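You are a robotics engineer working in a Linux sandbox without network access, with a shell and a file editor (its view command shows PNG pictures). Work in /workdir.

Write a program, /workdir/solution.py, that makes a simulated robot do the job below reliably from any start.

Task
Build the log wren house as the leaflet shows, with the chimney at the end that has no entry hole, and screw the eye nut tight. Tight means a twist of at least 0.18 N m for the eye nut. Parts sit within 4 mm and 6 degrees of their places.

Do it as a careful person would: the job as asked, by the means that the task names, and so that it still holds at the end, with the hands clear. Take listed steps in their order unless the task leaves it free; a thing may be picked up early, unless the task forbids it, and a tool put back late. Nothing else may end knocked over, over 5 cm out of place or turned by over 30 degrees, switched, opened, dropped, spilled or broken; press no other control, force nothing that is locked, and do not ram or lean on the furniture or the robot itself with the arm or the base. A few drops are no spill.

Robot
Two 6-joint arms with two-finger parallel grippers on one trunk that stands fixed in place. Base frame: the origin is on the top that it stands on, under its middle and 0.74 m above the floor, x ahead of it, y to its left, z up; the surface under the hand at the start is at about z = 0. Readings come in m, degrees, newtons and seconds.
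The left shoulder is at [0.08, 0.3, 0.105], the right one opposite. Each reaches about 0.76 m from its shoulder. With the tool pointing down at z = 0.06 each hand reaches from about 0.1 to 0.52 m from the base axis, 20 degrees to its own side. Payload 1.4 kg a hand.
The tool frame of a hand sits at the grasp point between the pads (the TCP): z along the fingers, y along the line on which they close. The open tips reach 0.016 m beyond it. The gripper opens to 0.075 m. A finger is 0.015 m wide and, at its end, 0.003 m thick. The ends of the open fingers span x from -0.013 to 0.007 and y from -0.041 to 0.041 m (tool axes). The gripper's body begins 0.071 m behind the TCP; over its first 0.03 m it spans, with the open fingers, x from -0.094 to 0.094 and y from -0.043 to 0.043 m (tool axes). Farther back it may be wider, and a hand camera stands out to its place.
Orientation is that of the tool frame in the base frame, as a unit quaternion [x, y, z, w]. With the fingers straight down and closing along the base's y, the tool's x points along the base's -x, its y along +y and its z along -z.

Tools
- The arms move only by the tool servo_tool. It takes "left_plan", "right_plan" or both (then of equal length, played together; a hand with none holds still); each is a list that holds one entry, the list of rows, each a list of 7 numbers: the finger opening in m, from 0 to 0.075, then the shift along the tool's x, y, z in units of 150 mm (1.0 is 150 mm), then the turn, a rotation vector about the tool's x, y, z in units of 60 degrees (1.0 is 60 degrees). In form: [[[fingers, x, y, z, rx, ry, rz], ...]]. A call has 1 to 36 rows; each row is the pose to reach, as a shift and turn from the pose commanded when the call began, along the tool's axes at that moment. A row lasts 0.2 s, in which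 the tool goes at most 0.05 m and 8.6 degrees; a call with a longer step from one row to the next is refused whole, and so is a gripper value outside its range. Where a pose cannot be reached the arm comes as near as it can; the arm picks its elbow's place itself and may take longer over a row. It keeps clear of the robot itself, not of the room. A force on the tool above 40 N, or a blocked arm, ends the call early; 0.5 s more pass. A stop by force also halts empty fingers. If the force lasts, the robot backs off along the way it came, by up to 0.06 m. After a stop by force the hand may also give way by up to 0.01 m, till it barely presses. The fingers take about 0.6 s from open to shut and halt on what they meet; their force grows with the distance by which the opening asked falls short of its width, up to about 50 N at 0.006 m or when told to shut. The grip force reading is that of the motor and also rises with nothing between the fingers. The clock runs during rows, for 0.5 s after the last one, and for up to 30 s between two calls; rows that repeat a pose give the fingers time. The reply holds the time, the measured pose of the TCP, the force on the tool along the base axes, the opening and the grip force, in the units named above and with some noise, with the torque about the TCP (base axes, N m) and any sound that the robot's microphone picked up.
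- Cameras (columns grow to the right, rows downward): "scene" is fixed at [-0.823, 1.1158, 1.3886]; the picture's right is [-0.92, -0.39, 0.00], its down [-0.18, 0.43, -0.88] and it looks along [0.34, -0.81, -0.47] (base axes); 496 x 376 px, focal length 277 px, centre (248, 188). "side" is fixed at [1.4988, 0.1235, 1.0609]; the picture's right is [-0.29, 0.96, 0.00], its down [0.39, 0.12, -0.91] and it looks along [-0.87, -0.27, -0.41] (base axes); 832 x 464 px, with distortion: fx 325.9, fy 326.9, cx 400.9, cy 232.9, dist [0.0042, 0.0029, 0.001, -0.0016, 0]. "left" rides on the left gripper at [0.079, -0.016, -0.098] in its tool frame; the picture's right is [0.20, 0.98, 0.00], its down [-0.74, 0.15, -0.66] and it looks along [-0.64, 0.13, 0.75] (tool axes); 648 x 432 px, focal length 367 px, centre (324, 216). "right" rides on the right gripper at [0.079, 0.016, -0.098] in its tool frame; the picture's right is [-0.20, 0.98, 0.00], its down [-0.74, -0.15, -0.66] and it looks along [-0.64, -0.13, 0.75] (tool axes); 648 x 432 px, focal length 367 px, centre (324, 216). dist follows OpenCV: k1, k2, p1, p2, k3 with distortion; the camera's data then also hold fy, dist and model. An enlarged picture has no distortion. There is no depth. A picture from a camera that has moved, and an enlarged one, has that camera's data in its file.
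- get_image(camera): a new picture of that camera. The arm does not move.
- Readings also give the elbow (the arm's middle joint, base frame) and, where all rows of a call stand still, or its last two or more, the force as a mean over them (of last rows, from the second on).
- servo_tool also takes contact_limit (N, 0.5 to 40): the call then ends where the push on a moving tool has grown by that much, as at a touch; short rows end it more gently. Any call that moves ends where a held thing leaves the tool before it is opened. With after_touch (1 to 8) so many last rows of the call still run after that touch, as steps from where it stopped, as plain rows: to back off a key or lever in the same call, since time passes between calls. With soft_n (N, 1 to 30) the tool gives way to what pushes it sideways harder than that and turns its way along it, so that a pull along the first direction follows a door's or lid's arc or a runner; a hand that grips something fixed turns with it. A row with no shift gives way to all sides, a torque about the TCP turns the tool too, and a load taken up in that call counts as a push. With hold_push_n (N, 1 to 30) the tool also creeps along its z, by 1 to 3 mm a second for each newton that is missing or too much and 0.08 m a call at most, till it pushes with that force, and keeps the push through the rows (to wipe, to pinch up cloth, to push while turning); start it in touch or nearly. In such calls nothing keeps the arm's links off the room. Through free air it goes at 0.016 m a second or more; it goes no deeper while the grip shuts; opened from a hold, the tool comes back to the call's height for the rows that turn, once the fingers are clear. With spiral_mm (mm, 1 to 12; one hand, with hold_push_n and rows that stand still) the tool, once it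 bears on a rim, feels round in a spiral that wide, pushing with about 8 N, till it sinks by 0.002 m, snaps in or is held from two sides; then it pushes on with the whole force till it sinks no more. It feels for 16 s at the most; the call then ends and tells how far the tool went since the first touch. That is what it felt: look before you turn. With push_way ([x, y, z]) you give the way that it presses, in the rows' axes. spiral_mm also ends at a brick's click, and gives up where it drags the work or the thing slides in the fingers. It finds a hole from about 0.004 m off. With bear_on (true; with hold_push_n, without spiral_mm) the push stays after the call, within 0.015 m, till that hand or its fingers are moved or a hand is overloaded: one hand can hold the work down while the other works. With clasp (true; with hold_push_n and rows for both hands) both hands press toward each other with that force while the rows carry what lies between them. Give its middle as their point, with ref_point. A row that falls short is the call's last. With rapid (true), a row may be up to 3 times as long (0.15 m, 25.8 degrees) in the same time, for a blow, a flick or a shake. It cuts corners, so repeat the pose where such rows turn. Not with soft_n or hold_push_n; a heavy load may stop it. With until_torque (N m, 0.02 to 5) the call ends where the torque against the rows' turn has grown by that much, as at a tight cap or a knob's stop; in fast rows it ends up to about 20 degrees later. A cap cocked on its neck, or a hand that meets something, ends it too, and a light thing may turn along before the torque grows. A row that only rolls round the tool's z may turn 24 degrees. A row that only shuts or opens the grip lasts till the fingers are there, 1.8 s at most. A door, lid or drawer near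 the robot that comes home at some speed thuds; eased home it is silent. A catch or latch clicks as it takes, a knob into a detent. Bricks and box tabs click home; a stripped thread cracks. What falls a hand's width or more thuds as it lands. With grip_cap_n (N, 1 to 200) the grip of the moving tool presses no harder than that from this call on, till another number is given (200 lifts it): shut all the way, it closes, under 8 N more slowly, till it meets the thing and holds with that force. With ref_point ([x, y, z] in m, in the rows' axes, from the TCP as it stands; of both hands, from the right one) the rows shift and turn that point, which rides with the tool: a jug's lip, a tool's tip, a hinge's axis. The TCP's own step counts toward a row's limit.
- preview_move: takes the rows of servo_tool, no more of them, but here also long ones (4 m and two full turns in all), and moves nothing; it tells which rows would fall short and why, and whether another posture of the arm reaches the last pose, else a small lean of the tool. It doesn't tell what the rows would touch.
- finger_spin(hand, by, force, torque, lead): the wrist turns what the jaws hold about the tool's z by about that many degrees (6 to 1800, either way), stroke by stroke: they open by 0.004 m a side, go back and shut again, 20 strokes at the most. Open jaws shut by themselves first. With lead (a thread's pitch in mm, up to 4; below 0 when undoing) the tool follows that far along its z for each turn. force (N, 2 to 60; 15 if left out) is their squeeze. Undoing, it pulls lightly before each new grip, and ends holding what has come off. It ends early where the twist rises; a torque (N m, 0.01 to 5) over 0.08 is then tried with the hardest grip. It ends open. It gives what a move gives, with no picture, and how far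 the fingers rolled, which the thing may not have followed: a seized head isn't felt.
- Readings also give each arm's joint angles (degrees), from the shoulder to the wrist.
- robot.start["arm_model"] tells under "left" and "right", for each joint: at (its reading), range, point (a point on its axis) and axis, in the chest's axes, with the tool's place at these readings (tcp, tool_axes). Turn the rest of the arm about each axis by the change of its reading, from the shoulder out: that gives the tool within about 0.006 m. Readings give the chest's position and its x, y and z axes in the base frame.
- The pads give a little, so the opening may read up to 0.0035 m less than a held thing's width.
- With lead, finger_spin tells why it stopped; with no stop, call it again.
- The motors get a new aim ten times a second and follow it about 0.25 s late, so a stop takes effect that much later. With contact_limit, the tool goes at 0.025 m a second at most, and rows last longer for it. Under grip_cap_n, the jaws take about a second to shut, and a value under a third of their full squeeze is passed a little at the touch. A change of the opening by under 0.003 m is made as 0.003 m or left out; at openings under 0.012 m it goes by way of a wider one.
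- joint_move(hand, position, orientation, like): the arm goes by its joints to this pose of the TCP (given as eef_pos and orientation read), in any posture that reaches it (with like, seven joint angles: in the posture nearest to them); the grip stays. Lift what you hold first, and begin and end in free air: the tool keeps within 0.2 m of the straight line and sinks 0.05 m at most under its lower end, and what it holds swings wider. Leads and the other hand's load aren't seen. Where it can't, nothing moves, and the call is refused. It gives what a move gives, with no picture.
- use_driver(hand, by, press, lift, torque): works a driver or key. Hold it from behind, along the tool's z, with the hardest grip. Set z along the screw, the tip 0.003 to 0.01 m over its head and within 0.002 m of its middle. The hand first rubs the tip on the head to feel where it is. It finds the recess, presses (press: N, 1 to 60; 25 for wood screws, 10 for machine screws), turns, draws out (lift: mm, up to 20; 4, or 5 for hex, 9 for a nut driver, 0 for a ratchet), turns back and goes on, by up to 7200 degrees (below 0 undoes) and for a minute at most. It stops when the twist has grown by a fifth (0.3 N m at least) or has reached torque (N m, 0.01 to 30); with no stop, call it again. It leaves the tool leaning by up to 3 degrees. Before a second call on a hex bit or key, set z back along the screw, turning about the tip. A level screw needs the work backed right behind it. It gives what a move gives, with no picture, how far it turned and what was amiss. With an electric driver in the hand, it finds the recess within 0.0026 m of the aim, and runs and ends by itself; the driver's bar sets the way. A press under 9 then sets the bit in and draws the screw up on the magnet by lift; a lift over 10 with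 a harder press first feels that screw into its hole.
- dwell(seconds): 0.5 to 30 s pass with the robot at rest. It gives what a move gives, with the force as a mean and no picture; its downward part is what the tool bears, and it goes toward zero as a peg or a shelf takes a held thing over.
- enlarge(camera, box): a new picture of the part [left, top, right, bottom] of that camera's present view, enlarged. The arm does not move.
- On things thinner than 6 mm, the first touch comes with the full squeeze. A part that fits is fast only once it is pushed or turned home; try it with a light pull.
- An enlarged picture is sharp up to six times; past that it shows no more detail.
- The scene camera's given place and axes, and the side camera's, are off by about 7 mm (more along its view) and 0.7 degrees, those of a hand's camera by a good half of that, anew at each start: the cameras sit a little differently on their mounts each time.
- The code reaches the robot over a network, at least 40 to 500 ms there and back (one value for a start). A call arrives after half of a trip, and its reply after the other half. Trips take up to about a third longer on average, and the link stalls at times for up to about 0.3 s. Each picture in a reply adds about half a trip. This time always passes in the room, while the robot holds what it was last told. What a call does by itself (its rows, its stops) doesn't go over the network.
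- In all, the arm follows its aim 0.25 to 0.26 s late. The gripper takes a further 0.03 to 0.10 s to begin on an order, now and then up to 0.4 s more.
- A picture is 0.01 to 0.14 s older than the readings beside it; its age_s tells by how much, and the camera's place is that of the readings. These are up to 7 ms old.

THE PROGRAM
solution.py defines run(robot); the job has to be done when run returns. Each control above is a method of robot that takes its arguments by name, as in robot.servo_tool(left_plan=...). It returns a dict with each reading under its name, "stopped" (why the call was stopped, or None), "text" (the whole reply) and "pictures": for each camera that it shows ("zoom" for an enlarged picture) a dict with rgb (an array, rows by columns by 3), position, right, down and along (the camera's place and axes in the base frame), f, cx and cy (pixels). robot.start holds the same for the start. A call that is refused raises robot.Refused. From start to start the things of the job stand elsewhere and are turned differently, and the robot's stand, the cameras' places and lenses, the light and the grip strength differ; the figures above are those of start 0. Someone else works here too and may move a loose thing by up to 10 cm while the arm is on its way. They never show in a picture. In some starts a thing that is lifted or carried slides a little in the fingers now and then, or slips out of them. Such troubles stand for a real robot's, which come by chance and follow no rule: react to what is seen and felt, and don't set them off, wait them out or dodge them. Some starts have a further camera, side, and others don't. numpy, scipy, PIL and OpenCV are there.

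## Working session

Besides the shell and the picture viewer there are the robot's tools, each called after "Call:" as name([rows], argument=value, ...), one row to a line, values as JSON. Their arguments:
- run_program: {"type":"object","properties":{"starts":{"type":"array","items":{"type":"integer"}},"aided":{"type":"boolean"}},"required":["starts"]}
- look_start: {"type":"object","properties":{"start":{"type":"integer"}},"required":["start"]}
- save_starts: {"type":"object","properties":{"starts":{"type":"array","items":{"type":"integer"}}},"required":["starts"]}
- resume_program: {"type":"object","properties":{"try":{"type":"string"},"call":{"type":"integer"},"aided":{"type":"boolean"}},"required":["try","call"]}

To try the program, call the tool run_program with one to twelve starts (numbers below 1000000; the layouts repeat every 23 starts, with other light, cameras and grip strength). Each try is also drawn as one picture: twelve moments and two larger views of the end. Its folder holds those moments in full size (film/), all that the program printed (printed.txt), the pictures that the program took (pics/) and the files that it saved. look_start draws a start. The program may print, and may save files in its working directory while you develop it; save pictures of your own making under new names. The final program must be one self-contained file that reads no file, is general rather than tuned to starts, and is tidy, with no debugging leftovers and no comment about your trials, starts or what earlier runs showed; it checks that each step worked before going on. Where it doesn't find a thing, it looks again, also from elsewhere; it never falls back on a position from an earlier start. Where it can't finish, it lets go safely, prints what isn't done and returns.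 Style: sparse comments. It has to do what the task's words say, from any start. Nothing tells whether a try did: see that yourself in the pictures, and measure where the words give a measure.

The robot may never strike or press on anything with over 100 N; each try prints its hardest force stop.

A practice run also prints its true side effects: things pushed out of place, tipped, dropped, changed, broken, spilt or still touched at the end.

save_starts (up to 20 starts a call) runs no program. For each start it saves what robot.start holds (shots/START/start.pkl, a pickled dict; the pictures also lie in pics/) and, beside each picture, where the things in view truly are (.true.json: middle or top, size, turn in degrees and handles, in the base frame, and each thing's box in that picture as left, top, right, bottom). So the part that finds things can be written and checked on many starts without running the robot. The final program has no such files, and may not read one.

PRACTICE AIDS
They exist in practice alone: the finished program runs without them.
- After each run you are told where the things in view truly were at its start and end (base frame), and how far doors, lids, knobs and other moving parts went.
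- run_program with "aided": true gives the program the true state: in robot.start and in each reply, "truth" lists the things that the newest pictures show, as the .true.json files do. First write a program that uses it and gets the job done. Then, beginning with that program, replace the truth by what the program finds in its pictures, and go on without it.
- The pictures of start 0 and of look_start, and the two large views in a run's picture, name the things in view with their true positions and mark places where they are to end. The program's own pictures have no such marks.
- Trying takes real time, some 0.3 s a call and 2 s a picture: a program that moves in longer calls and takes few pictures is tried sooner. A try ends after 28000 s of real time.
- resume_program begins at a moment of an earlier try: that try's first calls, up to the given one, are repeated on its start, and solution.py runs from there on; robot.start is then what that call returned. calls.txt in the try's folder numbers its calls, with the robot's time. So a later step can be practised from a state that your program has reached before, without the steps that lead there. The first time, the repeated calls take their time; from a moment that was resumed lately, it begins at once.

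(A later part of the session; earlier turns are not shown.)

```bash
cd /workdir && cat src/g_task.py
```

```text
# ---------------------------------------------------------------- grasps

def pinches(width, points, leans, turns=(0, 180), slants=((0, 0, 0),), sides=(0,), depth=7, best=0, extra=0, spare=16):
    """Grasps of a part (mm, degrees) from some of its sides.

    A hand that comes in slanted (rolled, twisted or off the middle) rights the part as it shuts."""
    for point, side, yaw, lean, (roll, twist, off) in itertools.product(points, sides, turns, leans, slants):
        G = frame(DOWN @ about(1, lean * DEG)) @ shift(-MM, 0, (depth - 14) * MM)
        at = shift(np.array(point) * MM) @ frame(about(0, side * DEG) @ about(2, yaw * DEG))
        reach = at @ frame(about(0, roll * DEG)) @ G @ flat(0, off * MM, twist * DEG)
        cost = (abs(lean) + abs(point[0] * math.cos(yaw * DEG) + best)) / 30 + (abs(roll) + abs(twist)) / 5
        wider = 0.7 * abs(roll) + 0.3 * abs(twist) + 2 * max(abs(off) - 4, 0)
        openings = np.minimum((width + spare + np.array([0, wider])) * MM, OPEN)
        yield at @ G, reach, cost + extra + 1.5 * abs(off) ** 0.5, width * MM, *openings


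def wedge_pinches():
    """A gable that lies on its face is taken between its foot and a slope."""
    for end, side in itertools.product((1, -1), (90, -90)):
        yaw = 90 - end * 90 - end * side / 90 * 17.5
        yield from pinches(50.6, [(26 * end, 0, 22.5)], WIDE, [yaw], ROLLS, [side], depth=4, extra=3)


class Hold:
    """How deep a kind of part sits in its place, from how high it is lowered, and its grasps.

    Only those of the first group serve to fit it; the others are for moving it about."""

    def __init__(self, engage, rise, fitting, *others):
        self.engage, self.rise, fitting = engage * MM, rise * MM, list(fitting)
        columns = map(np.array, zip(*itertools.chain(fitting, *others)))
        self.grasps, self.reaches, self.costs, self.widths, self.releases, self.openings = columns
        self.unfit = np.where(np.arange(len(self.costs)) < len(fitting), 0, np.inf)
        self.slanted = np.where(np.abs(self.grasps - self.reaches).max((1, 2)) < 1e-9, 0, np.inf)


def along(xs, y=0, z=0):
    return [(s * x, y, z) for x in xs for s in ((1, -1) if x else (1,))]


LIFT = 45 * MM
STEEP, WIDE, FOUR = range(-30, 31, 10), range(-42, 43, 7), (0, 90, 180, 270)
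LEVEL = [s * lean for s in (1, -1) for lean in range(83, 133, 7)]
ROLLS = [(roll, 0, 0) for roll in (0, 8, -8, 16, -16, 24, -24)]
NUDGES = [(0, twist, off) for twist in (0, 18, -18) for off in (0, 4, -4, 13, -13)]
GABLE_HOLD = Hold(5.5, 34, pinches(20.5, [(0, 0, 50), *along([16], z=44)], WIDE, slants=ROLLS), wedge_pinches())
HOLDS = dict(
    log=Hold(5.4, 28, pinches(20.7, along([0, 12, 26]), STEEP, best=12),
             pinches(21, along([0, 30, 73]), WIDE[::2], slants=[ROLLS[0], *ROLLS[3:5], *NUDGES[1:3]],
                     sides=(0, 45, -45, 90, -90), depth=5, extra=2)),
    plain=GABLE_HOLD, entry=GABLE_HOLD,
    roof=Hold(11, 26, pinches(13.5, along([0, 18], z=16), STEEP),
              pinches(13.5, along([0, 30], z=16), WIDE, slants=ROLLS[:5], extra=3),
              *[pinches(5.6, along([0, 70], 45 * s, 2.8), range(-60, 61, 15), sides=[-90 * s], extra=3)
                for s in (1, -1)]),
    ridge=Hold(22, 42, pinches(41.2, along([0, 15, 35, 60], z=12), WIDE),
               pinches(9.7, [(58, 0, 27)], WIDE, FOUR, depth=4, extra=7),
               pinches(41.2, along([0, 35, 70], z=7), WIDE, slants=ROLLS[:5], sides=(0, 180), extra=3),
               *[pinches(19.1, along([0, 35], 15 * s, 9.5), WIDE, slants=ROLLS[:5], sides=[-90 * s], extra=3)
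                 for s in (1, -1)]),
    chimney=Hold(12, 28, pinches(24.3, [(0, 0, 22)], WIDE, FOUR, NUDGES),
                 pinches(24.3, [(0, 0, 22)], [49, 56, -49, -56] + LEVEL, FOUR, NUDGES[:5], depth=5, extra=1),
                 pinches(24.3, [(0, 0, 7)], LEVEL, FOUR, depth=3, extra=3)),
    nut=Hold(4.4, 25, pinches(21, [(0, 0, 3)], (-83, -88), (90, 270), depth=3.5, spare=28),
             pinches(21, [(0, 0, 4.5)], [-69, -76, 69, 76] + LEVEL, (90, 270), NUDGES, depth=4),
             pinches(21, [(0, 0, 4.5)], LEVEL, (75, 105, 255, 285), NUDGES[::5], depth=3, extra=2, spare=13),
             pinches(33, [(0, 0, 26.45)], WIDE[::2], (60, 90, 120, 240, 270, 300), sides=(90, -90), depth=2.5, extra=6),
             pinches(6.2, [(0, 0, 38)], WIDE, depth=5, extra=4)))


# ---------------------------------------------------------------- choosing how to move a part

class Planner(Survey):
    def rate(self, arm, body, tools, rise, opening, care=1):
        """Cost of having the tool at these poses and risen from them; infinite where the arm or the room forbids."""
        Q = arm.model.joints(tools), arm.model.joints(shift(rise) @ tools)
        free = np.minimum(leeway(arm.side, Q[0]), leeway(arm.side, Q[1]))
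        cost, i = np.full(len(free), np.inf), np.flatnonzero(free > 1.5 * DEG)
        if len(i):
            room = np.minimum(*[self.room(arm, q[i], opening, skip=[body], alone=True) for q in Q])
            strain = 1.5 * np.exp(-free[i] / (5 * DEG)) + 0.15 * np.abs(Q[0][i, 5]) + 2 * np.maximum(0, 55 * DEG - Q[0][i, 2])
            cost[i] = np.where(room > 0.5 * MM, care * strain + 3 * np.exp(-np.abs(room) / (2.5 * MM)), np.inf)
        return cost

    def taking(self, arm, body, pose, further):
        """Cost of each grasp for taking a part up from a pose, added to its further cost."""
        hold = HOLDS[body.kind]
        cost = further + hold.costs + self.random.random(len(hold.costs)) * self.doubt
        for opening in np.unique(hold.openings[np.isfinite(cost)]):
            i = (hold.openings == opening) & np.isfinite(cost)
            cost[i] += self.rate(arm, body, pose @ hold.reaches[i], LIFT * EZ, opening)
        return cost

    def setting(self, arm, body, pose, rise, further, care=1):
        """Cost of each grasp for setting a part down at a pose, added to its further cost."""
        hold = HOLDS[body.kind]
        cost = further + np.zeros(len(hold.costs))
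        for opening in np.unique(hold.releases[np.isfinite(cost)]):
            i = (hold.releases == opening) & np.isfinite(cost)
            grasps, each = np.unique(hold.grasps[i], axis=0, return_inverse=True)
            cost[i] += self.rate(arm, body, pose @ grasps, rise, opening, care)[each.ravel()]
        return cost

    def elbow_room(self, body, poses):
        """How far a part at these poses stays from where the house will stand; a small one needs more."""
        points = put(inv(self.base.pose) @ poses, body.shape.balls[::2])
        return SHAPES["site"].distance(points, 0.1).min(-1) - (43 * MM if body.shape.radius < 0.05 else 0)

    def spots(self, body, count, lying=None):
        """Poses in which a part can lie on a free patch of the table."""
        x, y, yaw = self.random.uniform((0.12, -0.34, -math.pi), (0.52, 0.34, math.pi), (40 * count, 3)).T
        poses = flat(x, y, yaw) @ resting(body.kind, *(lying or RESTS[body.kind][0]))
        points = put(poses, body.shape.balls[::2])
        room = np.minimum(self.table.sides(points[..., 1]).min(1) - 0.03, self.elbow_room(body, poses))
        for other in self.standing() + self.fixtures:
            if other is not body:
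                room = np.minimum(room, other.shape.distance(put(inv(other.pose), points), 0.04).min(1))
        order = np.argsort(-np.minimum(room, 0.035), kind="stable")[:count]
        return poses[order[room[order] > 12 * MM]]

    def meeting(self, giver, body, start, end, count=30000):
        """The best way for a hand to pass a part to the other one: its cost, both grasps and the part's pose."""
        hold, taker, back = HOLDS[body.kind], self.arms[-giver.side], shift(0, 0, -LIFT)
        if not (np.isfinite(start).any() and np.isfinite(end).any()):
            return np.inf, None, None, None
        g, k = (self.random.choice(len(c), count, p=unit(np.exp(-c / 5)) ** 2) for c in (start, end))
        poses = frame(Rotation.from_quat(self.random.normal(size=(count, 4))).as_matrix(),
                      self.random.uniform((0.2, -0.2, 0.12), (0.46, 0.2, 0.3), (count, 3)))
        Q = np.array([arm.model.joints(poses @ hold.grasps[i] @ T) for arm, i in ((giver, g), (taker, k))
                      for T in (np.eye(4), back)])
        free = np.minimum(leeway(giver.side, Q[:2]), leeway(taker.side, Q[2:])).min(0)
        cost, best = start[g] + end[k] + 3 * np.exp(-free / (8 * DEG)), (np.inf, None, None, None)
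        for i in np.flatnonzero(free > 5 * DEG)[:500]:
            if cost[i] < best[0]:
                wide = hold.releases[g[i]], hold.openings[k[i]]
                (a, ra), (b, rb) = giver.balls(Q[:2, i], wide[0]), taker.balls(Q[2:, i], wide[1])
                clear = min(apart(a, ra, b[0], rb).min(), apart(b, rb, a[0], ra).min())
                total = cost[i] + 6 * math.exp(-abs(clear) / (8 * MM))
                if clear > 5 * MM and total < best[0] and all(
                        self.room(arm, q, w, put(inv(hold.grasps[j]), body.shape.balls), [body], True).min() > 1.5 * ROOM
                        for arm, q, w, j in ((giver, Q[:2, i], wide[0], g[i]), (taker, Q[2:, i], wide[1], k[i]))):
                    best = total, g[i], k[i], poses[i]
        return best

    def plan(self, parts, aims, aside=False):
        """The best part, arm and grasp, the other hand's grasp and meeting place if need be, and where to take it.

        That is one of the aims, or a spot from which they are easier to get to."""
        hold, arms, plans = HOLDS[parts[0].kind], list(self.arms.values()), [(np.inf,)]
        goals = {arm: [(aim, self.setting(arm, parts[0], aim(), hold.rise * aim()[:3, 2], hold.unfit, 2)) for aim in aims]
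                 for arm in arms}
        ends = {arm: np.min([cost for _, cost in goals[arm]], axis=0) if aims else hold.unfit for arm in arms}

        def cheapest(options, k):
            return min(options, key=lambda option: option[1][k])[0]

        for body, arm in itertools.product([] if aside else parts, arms):
            cost = self.taking(arm, body, body.pose, ends[arm])
            plans.append((cost.min(), body, arm, cost.argmin(), None, cheapest(goals[arm], cost.argmin())))
        for body in parts if min(p[0] for p in plans) > 9 else ():
            starts = {arm: self.taking(arm, body, body.pose, 0) for arm in arms}
            onward = {arm: [] if aside else list(goals[arm]) for arm in arms}
            for spot in self.spots(body, 60) if np.isfinite(list(starts.values())).any() else ():
                later = min(self.taking(arm, body, spot, end).min() for arm, end in ends.items())
                for arm, start in starts.items() if later < np.inf else ():
                    cost = 0.5 * self.setting(arm, body, spot, LIFT * EZ, np.where(start < np.inf, 0, hold.unfit)) + later + 2
                    onward[arm].append((spot, cost + 4))
                    cost = cost + 0.5 * start
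                    plans.append((cost.min(), body, arm, cost.argmin(), None, spot))
            for giver, taker in (arms, arms[::-1]) if min(p[0] for p in plans) > 18 else ():
                end = np.min([cost for _, cost in onward[taker]] + [hold.unfit + np.inf], axis=0) + hold.costs + hold.slanted
                cost, g, k, pose = self.meeting(giver, body, starts[giver], end)
                if cost < np.inf:
                    plans.append((0.5 * cost + 12, body, giver, g, (k, pose), cheapest(onward[taker], k)))
        best = min(plans, key=lambda p: p[0])
        note("log", "cost", best[0])
        if best[0] == np.inf:
            raise NoWay(f"no grasp takes the {parts[0].kind} to its place")
        return best[1:]


# ---------------------------------------------------------------- handling parts

class Hands(Planner):
    def park(self, arm):
        self.travel(arm, arm.model.joints(frame(DOWN, (0.27, 0.36 * arm.side, 0.14))))

    def go(self, arm, T, width=None):
        """Travels to a pose; the other arm makes way if it has to."""
        goal = arm.model.joints(T)
        if leeway(arm.side, goal) < -4 * DEG:
            raise Setback("a pose is out of reach")
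        room, alone = (self.room(arm, goal[None], OPEN, arm.load(), alone=alone)[0] for alone in (False, True))
        if room < min(alone, 2 * ROOM):
            self.park(self.arms[-arm.side])
        try:
            self.travel(arm, goal, width)
        except NoWay:
            self.park(self.arms[-arm.side])
            self.travel(arm, goal, width)

    def clasp(self, arm, body, k, pose, way):
        """Comes in along a way and shuts the fingers on a part; gives its pose in the hand, or None on a miss."""
        hold = HOLDS[body.kind]
        tool = pose @ hold.reaches[k]
        self.grip(arm, hold.openings[k])
        self.line(arm, shift(8 * MM * way) @ tool, step=15 * MM, hold=1)
        arm.learn()
        self.line(arm, tool, step=4 * MM, hold=1)
        held = inv(arm.pose()) @ tool @ inv(hold.grasps[k])
        self.grip(arm, 0.0, hold=1)
        note("log", "grip", body.kind, arm.opening * 1e3, (held - inv(hold.grasps[k]))[:3, 3] * 1e3)
        if abs(arm.opening + MM - hold.widths[k]) < 4 * MM + 0.05 * hold.widths[k]:
            return held
        self.grip(arm, hold.openings[k])
        self.line(arm, shift(LIFT * way) @ tool, step=12 * MM, hold=1)
        return None

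    def regard(self, arm, views=None):
        """Finds how a part has come to sit in the hand; gives the score of that fit."""
        body, views = arm.held, views or [self.shoot(arm, self.stances())]
        slides = self.random.normal(size=(14, 6)) * (1, 0, 1, 0, 1 / body.shape.radius, 0) * np.linspace(4, 9, 14)[:, None]
        jolts = [shift(0, 0, z * MM) @ body.pose for z in (6, 12)]
        jolts += [body.pose @ shift(s * MM * body.shape.long) for s in (25, -25, 50, -50) if body.shape.radius > 0.05]
        jolts += [nudge(slide * MM) @ body.pose for slide in slides]
        jolts += [turned(body.pose, body.shape, twin) for twin in TWINS["log"] if body.kind == "log"]
        score, seen = self.refit(views, body, partial(Body.pinch, shift_mm=3, turn_deg=4), jolts)
        note("log", "   regard", score, (inv(body.pose) @ seen.pose)[:3, 3] * 1e3, rotvec(inv(body.pose) @ seen.pose) / DEG)
        body.set(seen.pose if score > 0.35 else body.pose)
        note("measure", self, views, [body], [], {body: score})
        return score

    def pick(self, arm, body, k):
        self.go(arm, shift(LIFT * EZ) @ body.pose @ HOLDS[body.kind].reaches[k], OPEN)
        before, (view, scores) = body.pose, self.review(arm)
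        score = scores.get(body, 0)
        if 0.3 < score < 0.65:
            score, seen = self.settle([view], body)
            body.set(seen.pose)
        if score < 0.47 - 0.04 * self.doubt or gap(before, body.pose)[0] > 9 * MM:
            self.lose(body)
        if self.lead is not None:
            raise Setback("a part is not where it was")
        held = self.clasp(arm, body, k, body.pose, EZ)
        if held is None:
            self.lose(body)
            raise Setback("the grip missed")
        arm.take(body, k, held)
        self.line(arm, shift(LIFT * EZ) @ arm.pose(arm.goal), step=15 * MM, hold=1)
        arm.learn(0.1)
        self.regard(arm)
        off, angle = gap(body.pose, inv(HOLDS[body.kind].grasps[k]))
        if off > 16 * MM or angle > 25 * DEG:
            raise Setback(f"the {body.kind} sits badly in the hand")

    def hand_over(self, giver, k, pose):
        body, taker, back = giver.held, self.arms[-giver.side], shift(0, 0, -LIFT)
        hold = HOLDS[body.kind]
        self.go(giver, pose @ hold.grasps[giver.grasp])
        self.regard(giver)
        hover = taker.model.joints(giver.pose() @ body.pose @ hold.grasps[k] @ back)
        if leeway(taker.side, hover) < 0:
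            raise Setback("the hands cannot meet")
        self.travel(taker, hover, OPEN)
        body.loosen(4, 2.5)
        if self.measure([self.shoot(taker, self.stances())], [body], (9, 5, 2.5, 1.2))[body] < 0.42:
            raise Setback("the other hand does not see the part")
        held = self.clasp(taker, body, k, giver.pose() @ body.pose, -taker.pose()[:3, 2])
        if held is None:
            raise Setback("the other hand missed the part")
        giver.held = None
        taker.take(body, k, held)
        self.grip(giver, hold.releases[giver.grasp], hold=2)
        self.line(giver, giver.pose(giver.goal) @ back, step=10 * MM, hold=1)
        self.park(giver)
        self.regard(taker)

    def release(self, arm, rise):
        body, pose = arm.let_go(), arm.pose()
        self.line(arm, pose, width=HOLDS[body.kind].releases[arm.grasp], hold=3)
        self.line(arm, shift(rise) @ pose, step=12 * MM, hold=2)
        arm.learn(0.1)

    def set_down(self, arm, spot):
        body = arm.held
        self.go(arm, shift(LIFT * EZ) @ spot @ inv(body.pose))
        self.review(arm)
        self.regard(arm)
        self.line(arm, *[shift(0, 0, z * MM) @ spot @ inv(body.pose) for z in (8, -3)], step=8 * MM, hold=1)
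        self.release(arm, LIFT * EZ)
        body.set(shift(0, 0, -put(spot, body.shape.corners)[:, 2].min()) @ spot)
        self.review(arm)

    def unload(self, arm):
        """Lays a held part on the table in whatever way its grasp allows; if need be, from a little above."""
        body = arm.held
        for height, (roll, pitch) in itertools.product((0, 5, 12, 25, 45), RESTS[body.kind]):
            spots = shift(0, 0, height * MM) @ np.concatenate([self.spots(body, 30, (s * roll, pitch)) for s in (1, -1)])
            costs = self.rate(arm, body, spots @ inv(body.pose), LIFT * EZ, HOLDS[body.kind].releases[arm.grasp])
            if np.isfinite(costs).any():
                return self.set_down(arm, spots[np.argmin(costs + self.random.random(len(costs)) * self.doubt)])
        raise Setback(f"there is no room to lay the {body.kind} down")

    def recover(self):
        """Gets both hands empty and clear of things after a setback."""
        for arm in self.arms.values():
            if arm.slipped:
                self.lose(arm.let_go())
        for arm in sorted(self.arms.values(), key=lambda a: a is not self.mover):
            if arm.held is None and arm.width < 0.02:
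                self.grip(arm, max(float(arm.opening) + 16 * MM, 0.036), hold=2)
            if self.room(arm, arm.q[None], arm.opening, arm.load())[0] < ROOM:
                self.withdraw(arm, 30 * MM)
        for arm in self.arms.values():
            if arm.held is not None:
                self.regard(arm)
                self.unload(arm)
```

```bash
cd /workdir && cat src/e_motion.py src/f_look.py; python dev/build.py
```

```text
# ---------------------------------------------------------------- moving

OPEN = 0.075
ROOM = 18 * MM
LEVERS = np.array([0.3, 0.3, 0.3, 0.15, 0.15, 0.07])


class Setback(Exception):
    """A step went otherwise than planned."""


class NoWay(Setback):
    """No clear way was found; nothing has moved."""


class Arm:
    def __init__(self, side, reply):
        self.side, self.name, self.model = side, "left" if side > 0 else "right", ArmModel(side)
        self.held, self.grasp, self.slipped, self.width, self.barred = None, None, False, OPEN, []
        self.slack, self.way, self.droop = np.zeros((3, 6))
        self.dead = np.array([0, 0.11, 0.07, 0.36, 0.48, 0.44]) * DEG
        self.read(reply)
        self.aim = self.goal = self.at = self.q

    def read(self, reply):
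        """Joins the rounded joint and tool readings into finer joint angles."""
        angles, position, quat, self.opening, self.squeeze, self.torque = (
            np.array(reply[f"{self.name}_{key}"])
            for key in ("joint angles", "eef_pos", "orientation", "grip_width", "grip_force", "ft_torque"))
        q = (np.delete(angles, 2) - (0, 0, 0, 0, 90, 0)) * DEG * (-self.side, 1, 1, 1, self.side, -self.side)
        T, points, axes = forward(self.side, q)
        A = np.r_[np.eye(6) / (0.03 * DEG), cross(axes, T[:3, 3] - points).T / (0.05 * MM), axes.T / (0.035 * DEG)]
        b = np.r_[np.zeros(6), (position - T[:3, 3]) / (0.05 * MM),
                  rotvec(Rotation.from_quat(quat).as_matrix() @ T[:3, :3].T) / (0.035 * DEG)]
        self.q = q + np.linalg.lstsq(A, b, rcond=None)[0]

    def chain(self, q=None):
        q = self.q if q is None else q
        return self.model.chain(q, self.model.error(q) + self.slack)

    def pose(self, q=None):
        return self.chain(q)[0]

    def joints(self, T):
        return self.model.joints(T) - self.slack

    def balls(self, q, opening, load=None):
        """Centres and radii of the balls that cover the load, the hand and the arm."""
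        T, points, axes = self.chain(q)
        hand = hand_balls(opening)
        if load is not None:
            hand = np.r_[np.insert(load, 3, 0, axis=1), hand]
        centres, radii = arm_balls(self.side, T, points, axes)
        return np.concatenate([put(T, hand[:, :3]), centres], -2), np.r_[hand[:, 3], radii + 3 * MM]

    def take(self, body, grasp, pose):
        self.held, self.grasp, self.slipped, body.holder, body.askew = body, grasp, False, self.side, False
        body.set(pose)

    def let_go(self):
        body, self.held, self.slipped = self.held, None, False
        body.set(self.pose() @ body.pose)
        body.holder = None
        return body

    def load(self):
        return None if self.held is None else put(self.held.pose, self.held.shape.balls)

    def aims(self, goals):
        """Commands that lead the joints by their friction."""
        out = []
        for self.goal in goals:
            moved = np.abs(self.goal - self.at) > 0.1 * DEG
            self.way = np.where(moved, np.sign(self.goal - self.at), self.way)
            self.at = np.where(moved, self.goal, self.at)
            out.append(self.goal + self.dead * self.way + self.droop)
        return np.array(out)

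    def learn(self, gain=0.3):
        """In free air, what is left of a move tells of the load, and of where the wrist has stuck."""
        wrist = np.arange(6) > 2
        miss = np.clip(self.goal - self.q, -0.6 * DEG, 0.6 * DEG)
        self.droop = 0.85 * self.droop + gain * miss * np.where(wrist, np.abs(self.way), 1)
        self.at, self.way = np.where(wrist, self.q, self.at), np.where(wrist, 0, self.way)


def apart(centres, radii, others, sizes):
    """Least gap between each set of balls and another set."""
    squares = (centres ** 2).sum(-1)[..., None] + (others ** 2).sum(-1) - 2 * centres @ others.T
    return (np.sqrt(np.maximum(squares, 0)) - sizes).min(-1) - radii


def paced(side, path, step, swing=7 * DEG):
    """Rows along a fine joint path, starting and ending gently."""
    T = forward(side, path)[0]
    cosine = (np.einsum("nij,nij->n", T[1:, :3, :3], T[:-1, :3, :3]) - 1) / 2
    cost = np.maximum(norm(np.diff(T[:, :3, 3], axis=0)) / step, np.arccos(np.clip(cosine, -1, 1)) / swing)
    s = np.r_[0, np.cumsum(cost + 1e-9)]
    for n in itertools.count(1):
        speed = np.minimum(np.minimum(np.arange(n), np.arange(n)[::-1]) * 0.35 + 0.4, 1)
        if speed.sum() >= s[-1]:
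            at = np.cumsum(speed) / speed.sum() * s[-1]
            return np.column_stack([np.interp(at, s, column) for column in path.T])


def between(a, b):
    return np.linspace(a, b, int(np.abs((b - a) * (3, 3, 3, 2, 1.5, 1)).max() / (4.5 * DEG)) + 3)


class Rig:
    """Both arms, and what is known to stand round them."""

    def __init__(self, robot):
        self.robot, self.bodies, self.fixtures = robot, [], [Body("stand", np.eye(4))]
        self.arms = {side: Arm(side, robot.start) for side in (1, -1)}
        self.random, self.lead, self.mover = np.random.default_rng(0), None, None

    def call(self, name, **arguments):
        reply = getattr(self.robot, name)(**arguments)
        note("call", name, arguments, reply)
        if "left_eef_pos" in reply:
            for arm in self.arms.values():
                arm.read(reply)
                arm.slipped |= arm.held is not None and (arm.opening < 2.5 * MM or "left the tool" in reply["text"])
        return reply

    def halt_if(self, arm, trouble):
        slipped = any(hand.slipped for hand in self.arms.values())
        if trouble or slipped:
            arm.aim = arm.goal = arm.at = arm.q
            arm.way = np.zeros(6)
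            raise Setback("a part slipped out" if slipped else trouble)

    def standing(self):
        return [b for b in self.bodies if b.holder is None]

    def room(self, arm, Q, opening, load=None, skip=(), alone=False):
        """Least clearance of an arm and its load at each of the joint readings Q."""
        centres, radii = arm.balls(Q, opening, load)
        low, high, wary = centres.min((0, 1)) - 0.1, centres.max((0, 1)) + 0.1, 0 if self.lead is None else 55 * MM

        def nearest(d, bodies, margin):
            for body in bodies:
                pose = body.pose
                middle = put(pose, body.shape.middle)
                if body not in skip and norm(middle - np.clip(middle, low, high)) < body.shape.radius:
                    d = np.minimum(d, body.shape.distance(put(inv(pose), centres), radii + margin) - radii)
            return d

        d = nearest(centres[..., 2] - radii, [b for b in self.standing() if b.kind != "leaflet"], 2 * ROOM + wary)
        # While a part is astray, it may lie on the table or on any other.
        d = nearest(np.clip(d / 4, d - wary, d), self.fixtures, 2 * ROOM)
        column = np.array([(0.06, 0.3 * arm.side, z) for z in (0.04, 0.1)])
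        d[:, :-3] = np.minimum(d[:, :-3], apart(centres[:, :-3], radii[:-3], column, 0.06))
        d = np.minimum(d.min(1), guard_gap(arm.side, *forward(arm.side, Q)[:2]))
        for q in arm.barred:
            d = np.minimum(d, norm((Q - q) * LEVERS) - 12 * MM)
        if not alone:
            other = self.arms[-arm.side]
            others, sizes = other.balls(other.q, other.opening, other.load())
            some = (np.arange(len(sizes)) % 3 == 0) | (sizes > 0.012)
            others, sizes = others[some], sizes[some] + 3 * MM
            near = (apart(centres[:, ::4].reshape(1, -1, 3), 0, others, sizes).reshape(len(d), -1).min(1) < 0.13)
            if near.any():
                d[near] = np.minimum(d[near], apart(centres[near], radii, others, sizes).min(1))
        return d

    def play(self, arm, goals, width=None, hold=0, **options):
        """Runs rows of joint goals; an early stop is a setback."""
        aims = arm.aims([*goals, *[goals[-1]] * hold])
        arm.width, self.mover = arm.width if width is None else width, arm
        while len(aims):
            steps = inv(forward(arm.side, arm.aim)[0]) @ forward(arm.side, aims[:36])[0]
            turns = Rotation.from_matrix(steps[:, :3, :3]).as_rotvec()
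            count = np.argmax(np.r_[norm(turns) > 168 * DEG, True])
            rows = np.c_[np.full(len(steps), arm.width), steps[:, :3, 3] / 0.15, turns / (60 * DEG)][:count]
            reply = self.call("servo_tool", **{arm.name + "_plan": [rows.tolist()]}, **options)
            short = "out of reach" in reply["text"] and np.abs(arm.q - aims[count - 1]).max() > 2 * DEG
            if short:
                arm.barred.append(aims[min(norm((aims[:count] - arm.q) * LEVERS).argmin() + 1, count - 1)])
            self.halt_if(arm, reply["stopped"] or short and "the arm fell short")
            arm.aim, aims = aims[count - 1], aims[count:]

    def grip(self, arm, width, **options):
        self.play(arm, [arm.goal], width, **options)

    def sync(self, arm):
        """Makes the commanded pose known again; the hand must be in free air."""
        T, q = forward(arm.side, arm.aim)[0], arm.aim / DEG
        like = np.insert(q * (-arm.side, 1, 1, 1, arm.side, -arm.side) + (0, 0, 0, 0, 90, 0), 2, 0)
        with contextlib.suppress(self.robot.Refused):
            self.call("joint_move", hand=arm.name, position=T[:3, 3].tolist(), like=like.tolist(),
                      orientation=Rotation.from_matrix(T[:3, :3]).as_quat().tolist())
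        self.halt_if(arm, None)

    def track(self, arm, poses, step, start=None):
        """Rows that carry the tool straight from pose to pose."""
        rows, here = [], arm.pose(arm.goal if start is None else start)
        for T in poses:
            path = arm.joints(np.array([blend(here, T, t) for t in np.linspace(0, 1, 9)]))
            if leeway(arm.side, path).min() < -8 * DEG:
                raise Setback("a straight move is out of reach")
            rows += list(paced(arm.side, path, step))
            here = T
        return rows

    def line(self, arm, *poses, step=20 * MM, **options):
        self.play(arm, self.track(arm, poses, step), **options)

    def withdraw(self, arm, distance):
        """Backs a hand off, upward if it can."""
        back = -arm.pose()[:3, 2]
        for way in (EZ, unit(EZ + back), back):
            T = shift(distance * way) @ arm.pose()
            if leeway(arm.side, arm.joints(T)) > 0 and not arm.slipped:
                with contextlib.suppress(Setback):
                    return self.line(arm, T, step=10 * MM, hold=1)

    def escape(self, arm, q, opening):
        """Short steps from a tight spot toward the open."""
        way, load = [q], arm.load()
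        room = self.room(arm, q[None], opening, load)[0]
        while room < 2 * ROOM and len(way) < 7:
            steps = self.random.normal(size=(80, 6)) * (1.5, 2, 3, 4, 4, 6) * DEG
            ends, middles = (self.room(arm, way[-1] + t * steps, opening, load) for t in (1, 0.5))
            ends[(middles < room - MM) | (leeway(arm.side, way[-1] + steps) < DEG)] = -1
            if ends.max() < room + MM:
                break
            room = ends.max()
            way.append(way[-1] + steps[ends.argmax()])
        return way

    def route(self, arm, goal, opening, wanted):
        """Corners of a short clear way in joint space, or None."""
        start, load, weight = arm.goal, arm.load(), np.array([3, 3, 3, 1.5, 1.5, 0.7])
        ends = np.array([start, goal])
        tips, tight = arm.pose(ends)[:, :3, 3], self.room(arm, ends, opening, load)

        def clear(Q):
            away = norm(arm.pose(Q)[:, None, :3, 3] - tips)
            need = np.minimum((tight - 0.25 * np.abs(tight) - MM + 0.15 * away).min(1), wanted)
            return self.room(arm, Q, opening, load) >= need

        def passes(a, b):
            Q = between(a, b)
            return clear(Q[2::5]).all() and clear(Q).all()

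        def straighten(way):
            far = next(k for k in range(len(way) - 1, 0, -1) if k == 1 or passes(way[0], way[k]))
            return [way[0], *(straighten(way[far:]) if far < len(way) - 1 else way[-1:])]

        if passes(start, goal):
            return [start, goal]
        low, high = joint_limits(arm.side)
        trees = [[[q], self.escape(arm, q, opening)] for q in ends]
        for spread in (3, 6, 10, 15, 22, 30, 40, 55):
            vias = start + self.random.random((90, 1)) * (goal - start)
            vias += self.random.normal(size=vias.shape) * spread * DEG * (0.7, 0.8, 1, 1.2, 1, 1)
            vias = np.clip(vias, np.maximum(low, (-9, -9, 24 * DEG, -9, -9, -9)) + 3 * DEG, high - 3 * DEG)
            vias = vias[clear(vias)]
            for via in vias[np.argsort(norm((vias - start) * weight) + norm((vias - goal) * weight))[:10]]:
                joined = []
                for tree in trees:
                    nearest = tree[1:2] + sorted(tree[:1] + tree[2:], key=lambda way: norm((way[-1] - via) * weight))[:2]
                    way = next((way for way in nearest if passes(way[-1], via)), None)
                    if way is not None:
                        tree.append(way + [via])
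                        joined.append(way)
                if len(joined) == 2:
                    return straighten(joined[0] + [via] + joined[1][::-1])
        return None

    def travel(self, arm, goal, width=None):
        """Goes through free air to these joint readings, and there opens the fingers if they have room."""
        corners = self.route(arm, goal, arm.opening, ROOM) or self.route(arm, goal, arm.opening, 0.5 * ROOM)
        if corners is None:
            raise NoWay("no clear way")
        self.sync(arm)
        arm.slack = np.zeros(6)
        self.play(arm, [q for a, b in zip(corners, corners[1:]) for q in paced(arm.side, between(a, b), 40 * MM)], hold=2)
        arm.learn(0.1)
        if width not in (None, arm.width) and self.room(arm, arm.q[None], width)[0] > 5 * MM:
            self.grip(arm, width)
# ---------------------------------------------------------------- looking

GOOD = 0.72


class Eyes(Rig):
    def stances(self, slack=0.1):
        stances = {side: Stance(arm.model, arm.q, arm.opening, slack) for side, arm in self.arms.items()}
        for side, arm in self.arms.items():
            stances[side].slack.x = arm.slack
        return stances

    def shoot(self, arm, stances, points=None):
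        """A picture by a hand's camera, enlarged round the points if any are given."""
        if points is not None:
            whole = View(None, arm.side, stances)
            uv = np.clip(whole.project(whole.camera()[0], points)[0], 0, whole.size)
            half = np.clip((np.ptp(uv, axis=0) / whole.size).max() * 0.58 + 0.02, 0.1, 0.5) * whole.size
            middle = np.clip((uv.max(0) + uv.min(0)) / 2, half, whole.size - half)
            if half[0] < 0.42 * whole.size[0]:
                corners = np.r_[middle - half, middle + half].round().astype(int).tolist()
                return View(self.call("enlarge", camera=arm.name, box=corners)["pictures"]["zoom"], arm.side, stances)
        return View(self.call("get_image", camera=arm.name)["pictures"][arm.name], arm.side, stances)

    def visible(self, arm, q, points, skip):
        stances = self.stances()
        stances[arm.side] = Stance(arm.model, q, OPEN)
        view = View(None, arm.side, stances)
        seen = view.within(view.project(view.camera()[0], points)[0], 8)
        return (seen & ~Blockers(view, [b for b in self.bodies if b not in skip]).hide(points)).mean()

    def face(self, arm, points, reach, rise, skip=(), keep=False, unlike=()):
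        """Brings an empty hand's camera to where it sees the points, from the given distances and elevations."""
        middle, count = points.mean(0), 4000
        az, roll = self.random.uniform(0, 2 * math.pi, (2, count))
        el, d = self.random.uniform(*rise, count) * DEG, self.random.uniform(*reach, count)
        R = about(2, az) @ about(1, math.pi / 2 + el) @ about(2, roll)
        Q = arm.model.joints(frame(R @ about(0, -11 * DEG), middle - d[:, None] * R[..., 2]) @ inv(arm.model.eye()))
        cost = 0.05 * norm((Q - arm.q) * (2, 2, 2, 1, 1, 0.5)) + 0.2 * d / reach[1]
        for view in unlike:
            cost += 0.8 * np.exp(-(norm(unit(middle - view.camera()[0][:3, 3]) - R[..., 2]) / 0.45) ** 2)
        order = np.flatnonzero(leeway(arm.side, Q) > 4 * DEG)
        order = order[np.argsort(cost[order])[:200]]
        order = order[self.room(arm, Q[order], OPEN) > 1.5 * ROOM][:30] if len(order) else order
        choices = [(self.visible(arm, Q[i], points, skip), cost[i], Q[i]) for i in order]
        if keep and norm(put(arm.pose(), arm.model.eye()[:3, 3]) - middle) < 1.15 * reach[1]:
            choices.append((self.visible(arm, arm.q, points, skip), 0.12, None))
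        for share, _, q in sorted(choices, key=lambda c: c[1] - c[0])[:4]:
            try:
                if share > 0.25:
                    if q is not None:
                        self.travel(arm, q, OPEN)
                    return True
            except NoWay:
                pass
        return False

    def refit(self, views, body, free, jolts=(), twins=()):
        """Fits a part where it is believed to be, slid along its length, jolted and turned over.

        Gives the best score and a body in that pose."""
        shape, believed, others, tries = body.shape, body in self.bodies, [b for b in self.bodies if b is not body], []

        def attempt(pose, reaches=(2.5, 1.2)):
            guess = Body(body.kind, pose, body.holder, body.askew)
            free(guess)
            tries.append((support(fit(views, [guess], [guess.var], others, reaches), guess), guess))
            return max(tries, key=lambda t: t[0] - believed * min(3.5 * body.distance_to(t[1].pose), 0.08))

        score, best = attempt(body.pose)
        for pose in [body.pose, *jolts]:
            if score < GOOD:
                score, best = attempt(pose, (6, 3, 1.2))
            if shape.radius > 0.05 and score < 0.78:
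                score, best = attempt(slipped(views, tries[-1][1], others, 0.55 * shape.radius))
            if score > GOOD or score < 0.3 and not believed:
                break
        for pose in [turned(best.pose, shape, twin) for twin in twins]:
            score, best = attempt(pose)
        note("log", "   settle", body.kind, np.array([t[0] for t in tries]))
        return score, best

    def measure(self, views, bodies, reaches, arms=(), learn=False):
        """Fits bodies to the views, with the given arms' own errors, and gives their scores."""
        free = [b.var for b in bodies] + [v.stances[v.side].slack for v in views if self.arms[v.side] in arms]
        free += [arm.model.var for arm in arms if learn]
        edges = fit(views, bodies, free, [b for b in self.bodies if b not in bodies], reaches)
        scores = {b: support(edges, b) for b in bodies}
        note("measure", self, views, bodies[:1], bodies[1:], scores)
        for arm in arms if learn else ():
            arm.slack = views[0].stances[arm.side].slack.x
            arm.model.var.commit()
        return scores
unused robot_pieces d
unused leaflet_pieces d
unused unseen_pieces d
2417 lines; long: 19 [369, 371, 873, 941, 1301, 1317, 1454, 1502, 1551, 1573, 1631, 1769, 1828, 1838, 1854, 1859, 1908, 1982, 2310]
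```

Call:
run_program(starts=[115,118])

```text
start 115: the program ran to its end; ended at 1617 s after 897 calls; force stops 0; side effects: none; picture: runs/040_start115/film.png
truly, at the start (base frame, m): notched log middle [0.189, 0.142, 0.011], turned -93.0 degrees; notched log middle [0.239, 0.179, 0.011], turned -84.0 degrees; notched log middle [0.314, 0.175, 0.011], turned -80.0 degrees; notched log middle [0.379, 0.177, 0.011], turned -89.0 degrees; notched log middle [0.04, -0.159, 0.011], turned 167.0 degrees; notched log middle [0.425, 0.161, 0.011], turned -89.0 degrees; notched log middle [0.561, 0.18, 0.011], turned -112.0 degrees; notched log middle [0.287, -0.218, 0.011], turned -91.0 degrees; notched log middle [0.481, -0.257, 0.011], turned -84.0 degrees; notched log middle [0.33, -0.219, 0.011], turned -91.0 degrees; notched log middle [0.381, -0.23, 0.011], turned -87.0 degrees; notched log middle [0.43, -0.223, 0.011], turned -90.0 degrees; entry gable middle [0.476, 0.365, 0.035], turned 8.0 degrees; plain gable middle [0.523, -0.056, 0.035], turned 87.0 degrees; roof board middle [0.282, 0.341, 0.011], turned -90.0 degrees; roof board middle [0.274, -0.387, 0.011], turned -85.0 degrees
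truly, at the end (base frame, m): notched log middle [0.39, -0.025, 0.05], turned -92.0 degrees; notched log middle [0.279, -0.022, 0.027], turned -92.0 degrees; notched log middle [0.338, 0.032, 0.062], turned -3.0 degrees; notched log middle [0.336, 0.031, 0.039], turned -2.0 degrees; notched log middle [0.333, -0.076, 0.084], turned -3.0 degrees; notched log middle [0.28, -0.021, 0.05], turned -92.0 degrees; notched log middle [0.339, 0.033, 0.084], turned -3.0 degrees; notched log middle [0.389, -0.027, 0.027], turned -92.0 degrees; notched log middle [0.281, -0.019, 0.073], turned 87.0 degrees; notched log middle [0.333, -0.078, 0.062], turned 177.0 degrees; notched log middle [0.332, -0.079, 0.039], turned 178.0 degrees; notched log middle [0.391, -0.025, 0.073], turned -92.0 degrees; entry gable middle [0.282, -0.018, 0.119], turned -93.0 degrees; plain gable middle [0.392, -0.025, 0.119], turned 87.0 degrees; roof board middle [0.34, 0.034, 0.128], turned -94.0 degrees; roof board middle [0.338, -0.174, 0.057], turned -169.0 degrees
The house is built and the eye nut is tight.

start 118: the program ran to its end; ended at 1589 s after 825 calls; force stops 0; side effects: none; picture: runs/040_start118/film.png
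truly, at the start (base frame, m): notched log middle [0.19, 0.244, 0.011], turned -98.0 degrees; notched log middle [0.28, 0.257, 0.011], turned -89.0 degrees; notched log middle [0.323, 0.258, 0.011], turned -87.0 degrees; notched log middle [0.384, 0.268, 0.011], turned -87.0 degrees; notched log middle [0.159, -0.117, 0.011], turned -9.0 degrees; notched log middle [0.545, 0.198, 0.011], turned -91.0 degrees; notched log middle [0.479, 0.307, 0.011], turned -100.0 degrees; notched log middle [0.28, -0.109, 0.011], turned -99.0 degrees; notched log middle [0.481, -0.158, 0.011], turned -98.0 degrees; notched log middle [0.33, -0.119, 0.011], turned -91.0 degrees; notched log middle [0.388, -0.11, 0.011], turned -89.0 degrees; notched log middle [0.43, -0.123, 0.011], turned -90.0 degrees; entry gable middle [0.491, 0.45, 0.035], turned 13.0 degrees; plain gable middle [0.457, 0.085, 0.035], turned 83.0 degrees; roof board middle [0.271, 0.43, 0.011], turned -94.0 degrees; roof board middle [0.319, -0.28, 0.011], turned -93.0 degrees
truly, at the end (base frame, m): notched log middle [0.389, 0.073, 0.027], turned -92.0 degrees; notched log middle [0.28, 0.078, 0.027], turned -92.0 degrees; notched log middle [0.336, 0.131, 0.039], turned -2.0 degrees; notched log middle [0.389, 0.073, 0.05], turned 88.0 degrees; notched log middle [0.279, 0.078, 0.05], turned -92.0 degrees; notched log middle [0.337, 0.13, 0.085], turned 178.0 degrees; notched log middle [0.336, 0.13, 0.062], turned 178.0 degrees; notched log middle [0.332, 0.021, 0.039], turned 178.0 degrees; notched log middle [0.334, 0.021, 0.084], turned 178.0 degrees; notched log middle [0.39, 0.073, 0.073], turned -92.0 degrees; notched log middle [0.332, 0.02, 0.062], turned 178.0 degrees; notched log middle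 [0.28, 0.076, 0.073], turned -92.0 degrees; entry gable middle [0.281, 0.078, 0.119], turned -91.0 degrees; plain gable middle [0.391, 0.075, 0.119], turned 88.0 degrees; roof board middle [0.338, 0.132, 0.128], turned -91.0 degrees; roof board middle [0.336, 0.021, 0.128], turned -91.0 degrees
The house is built and the eye nut is tight.
```

```bash
cd /workdir && ls runs/040_start115 runs/040_start115/film | head -50; ls runs/040_start115/pics | wc -l; cat runs/040_start115/printed.txt; tail -5 runs/040_start115/calls.txt; cat dev/ends.py
```

```text
runs/040_start115:
calls.txt
film
film.png
pics
printed.txt
solution.py

runs/040_start115/film:
00_0s.png
01_40s.png
02_126s.png
03_182s.png
04_253s.png
05_354s.png
06_549s.png
07_765s.png
08_947s.png
09_1115s.png
10_1383s.png
11_1617s.png
528
The house is built and the eye nut is tight.
890 1612.5 s servo_tool
891 1613.3 s joint_move
892 1614.5 s servo_tool
893 1615.3 s joint_move
894 1616.5 s servo_tool
from lib import *
ims=[];lab=[]
for d in sorted(glob.glob(f'/workdir/runs/{sys.argv[1]}*')):
    P=sorted(glob.glob(d+'/pics/*.png'),key=lambda f:int(os.path.basename(f).split('_')[0]))
    for f in [P[int(k)] for k in sys.argv[2:]] or P[-1:]:
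        ims.append(cv2.resize(cv2.imread(f)[...,::-1],(648,432)).copy());lab.append(d.split('start')[-1]+' '+os.path.basename(f))
sheet(ims,'/workdir/v/a.png',4,.75,lab)
```

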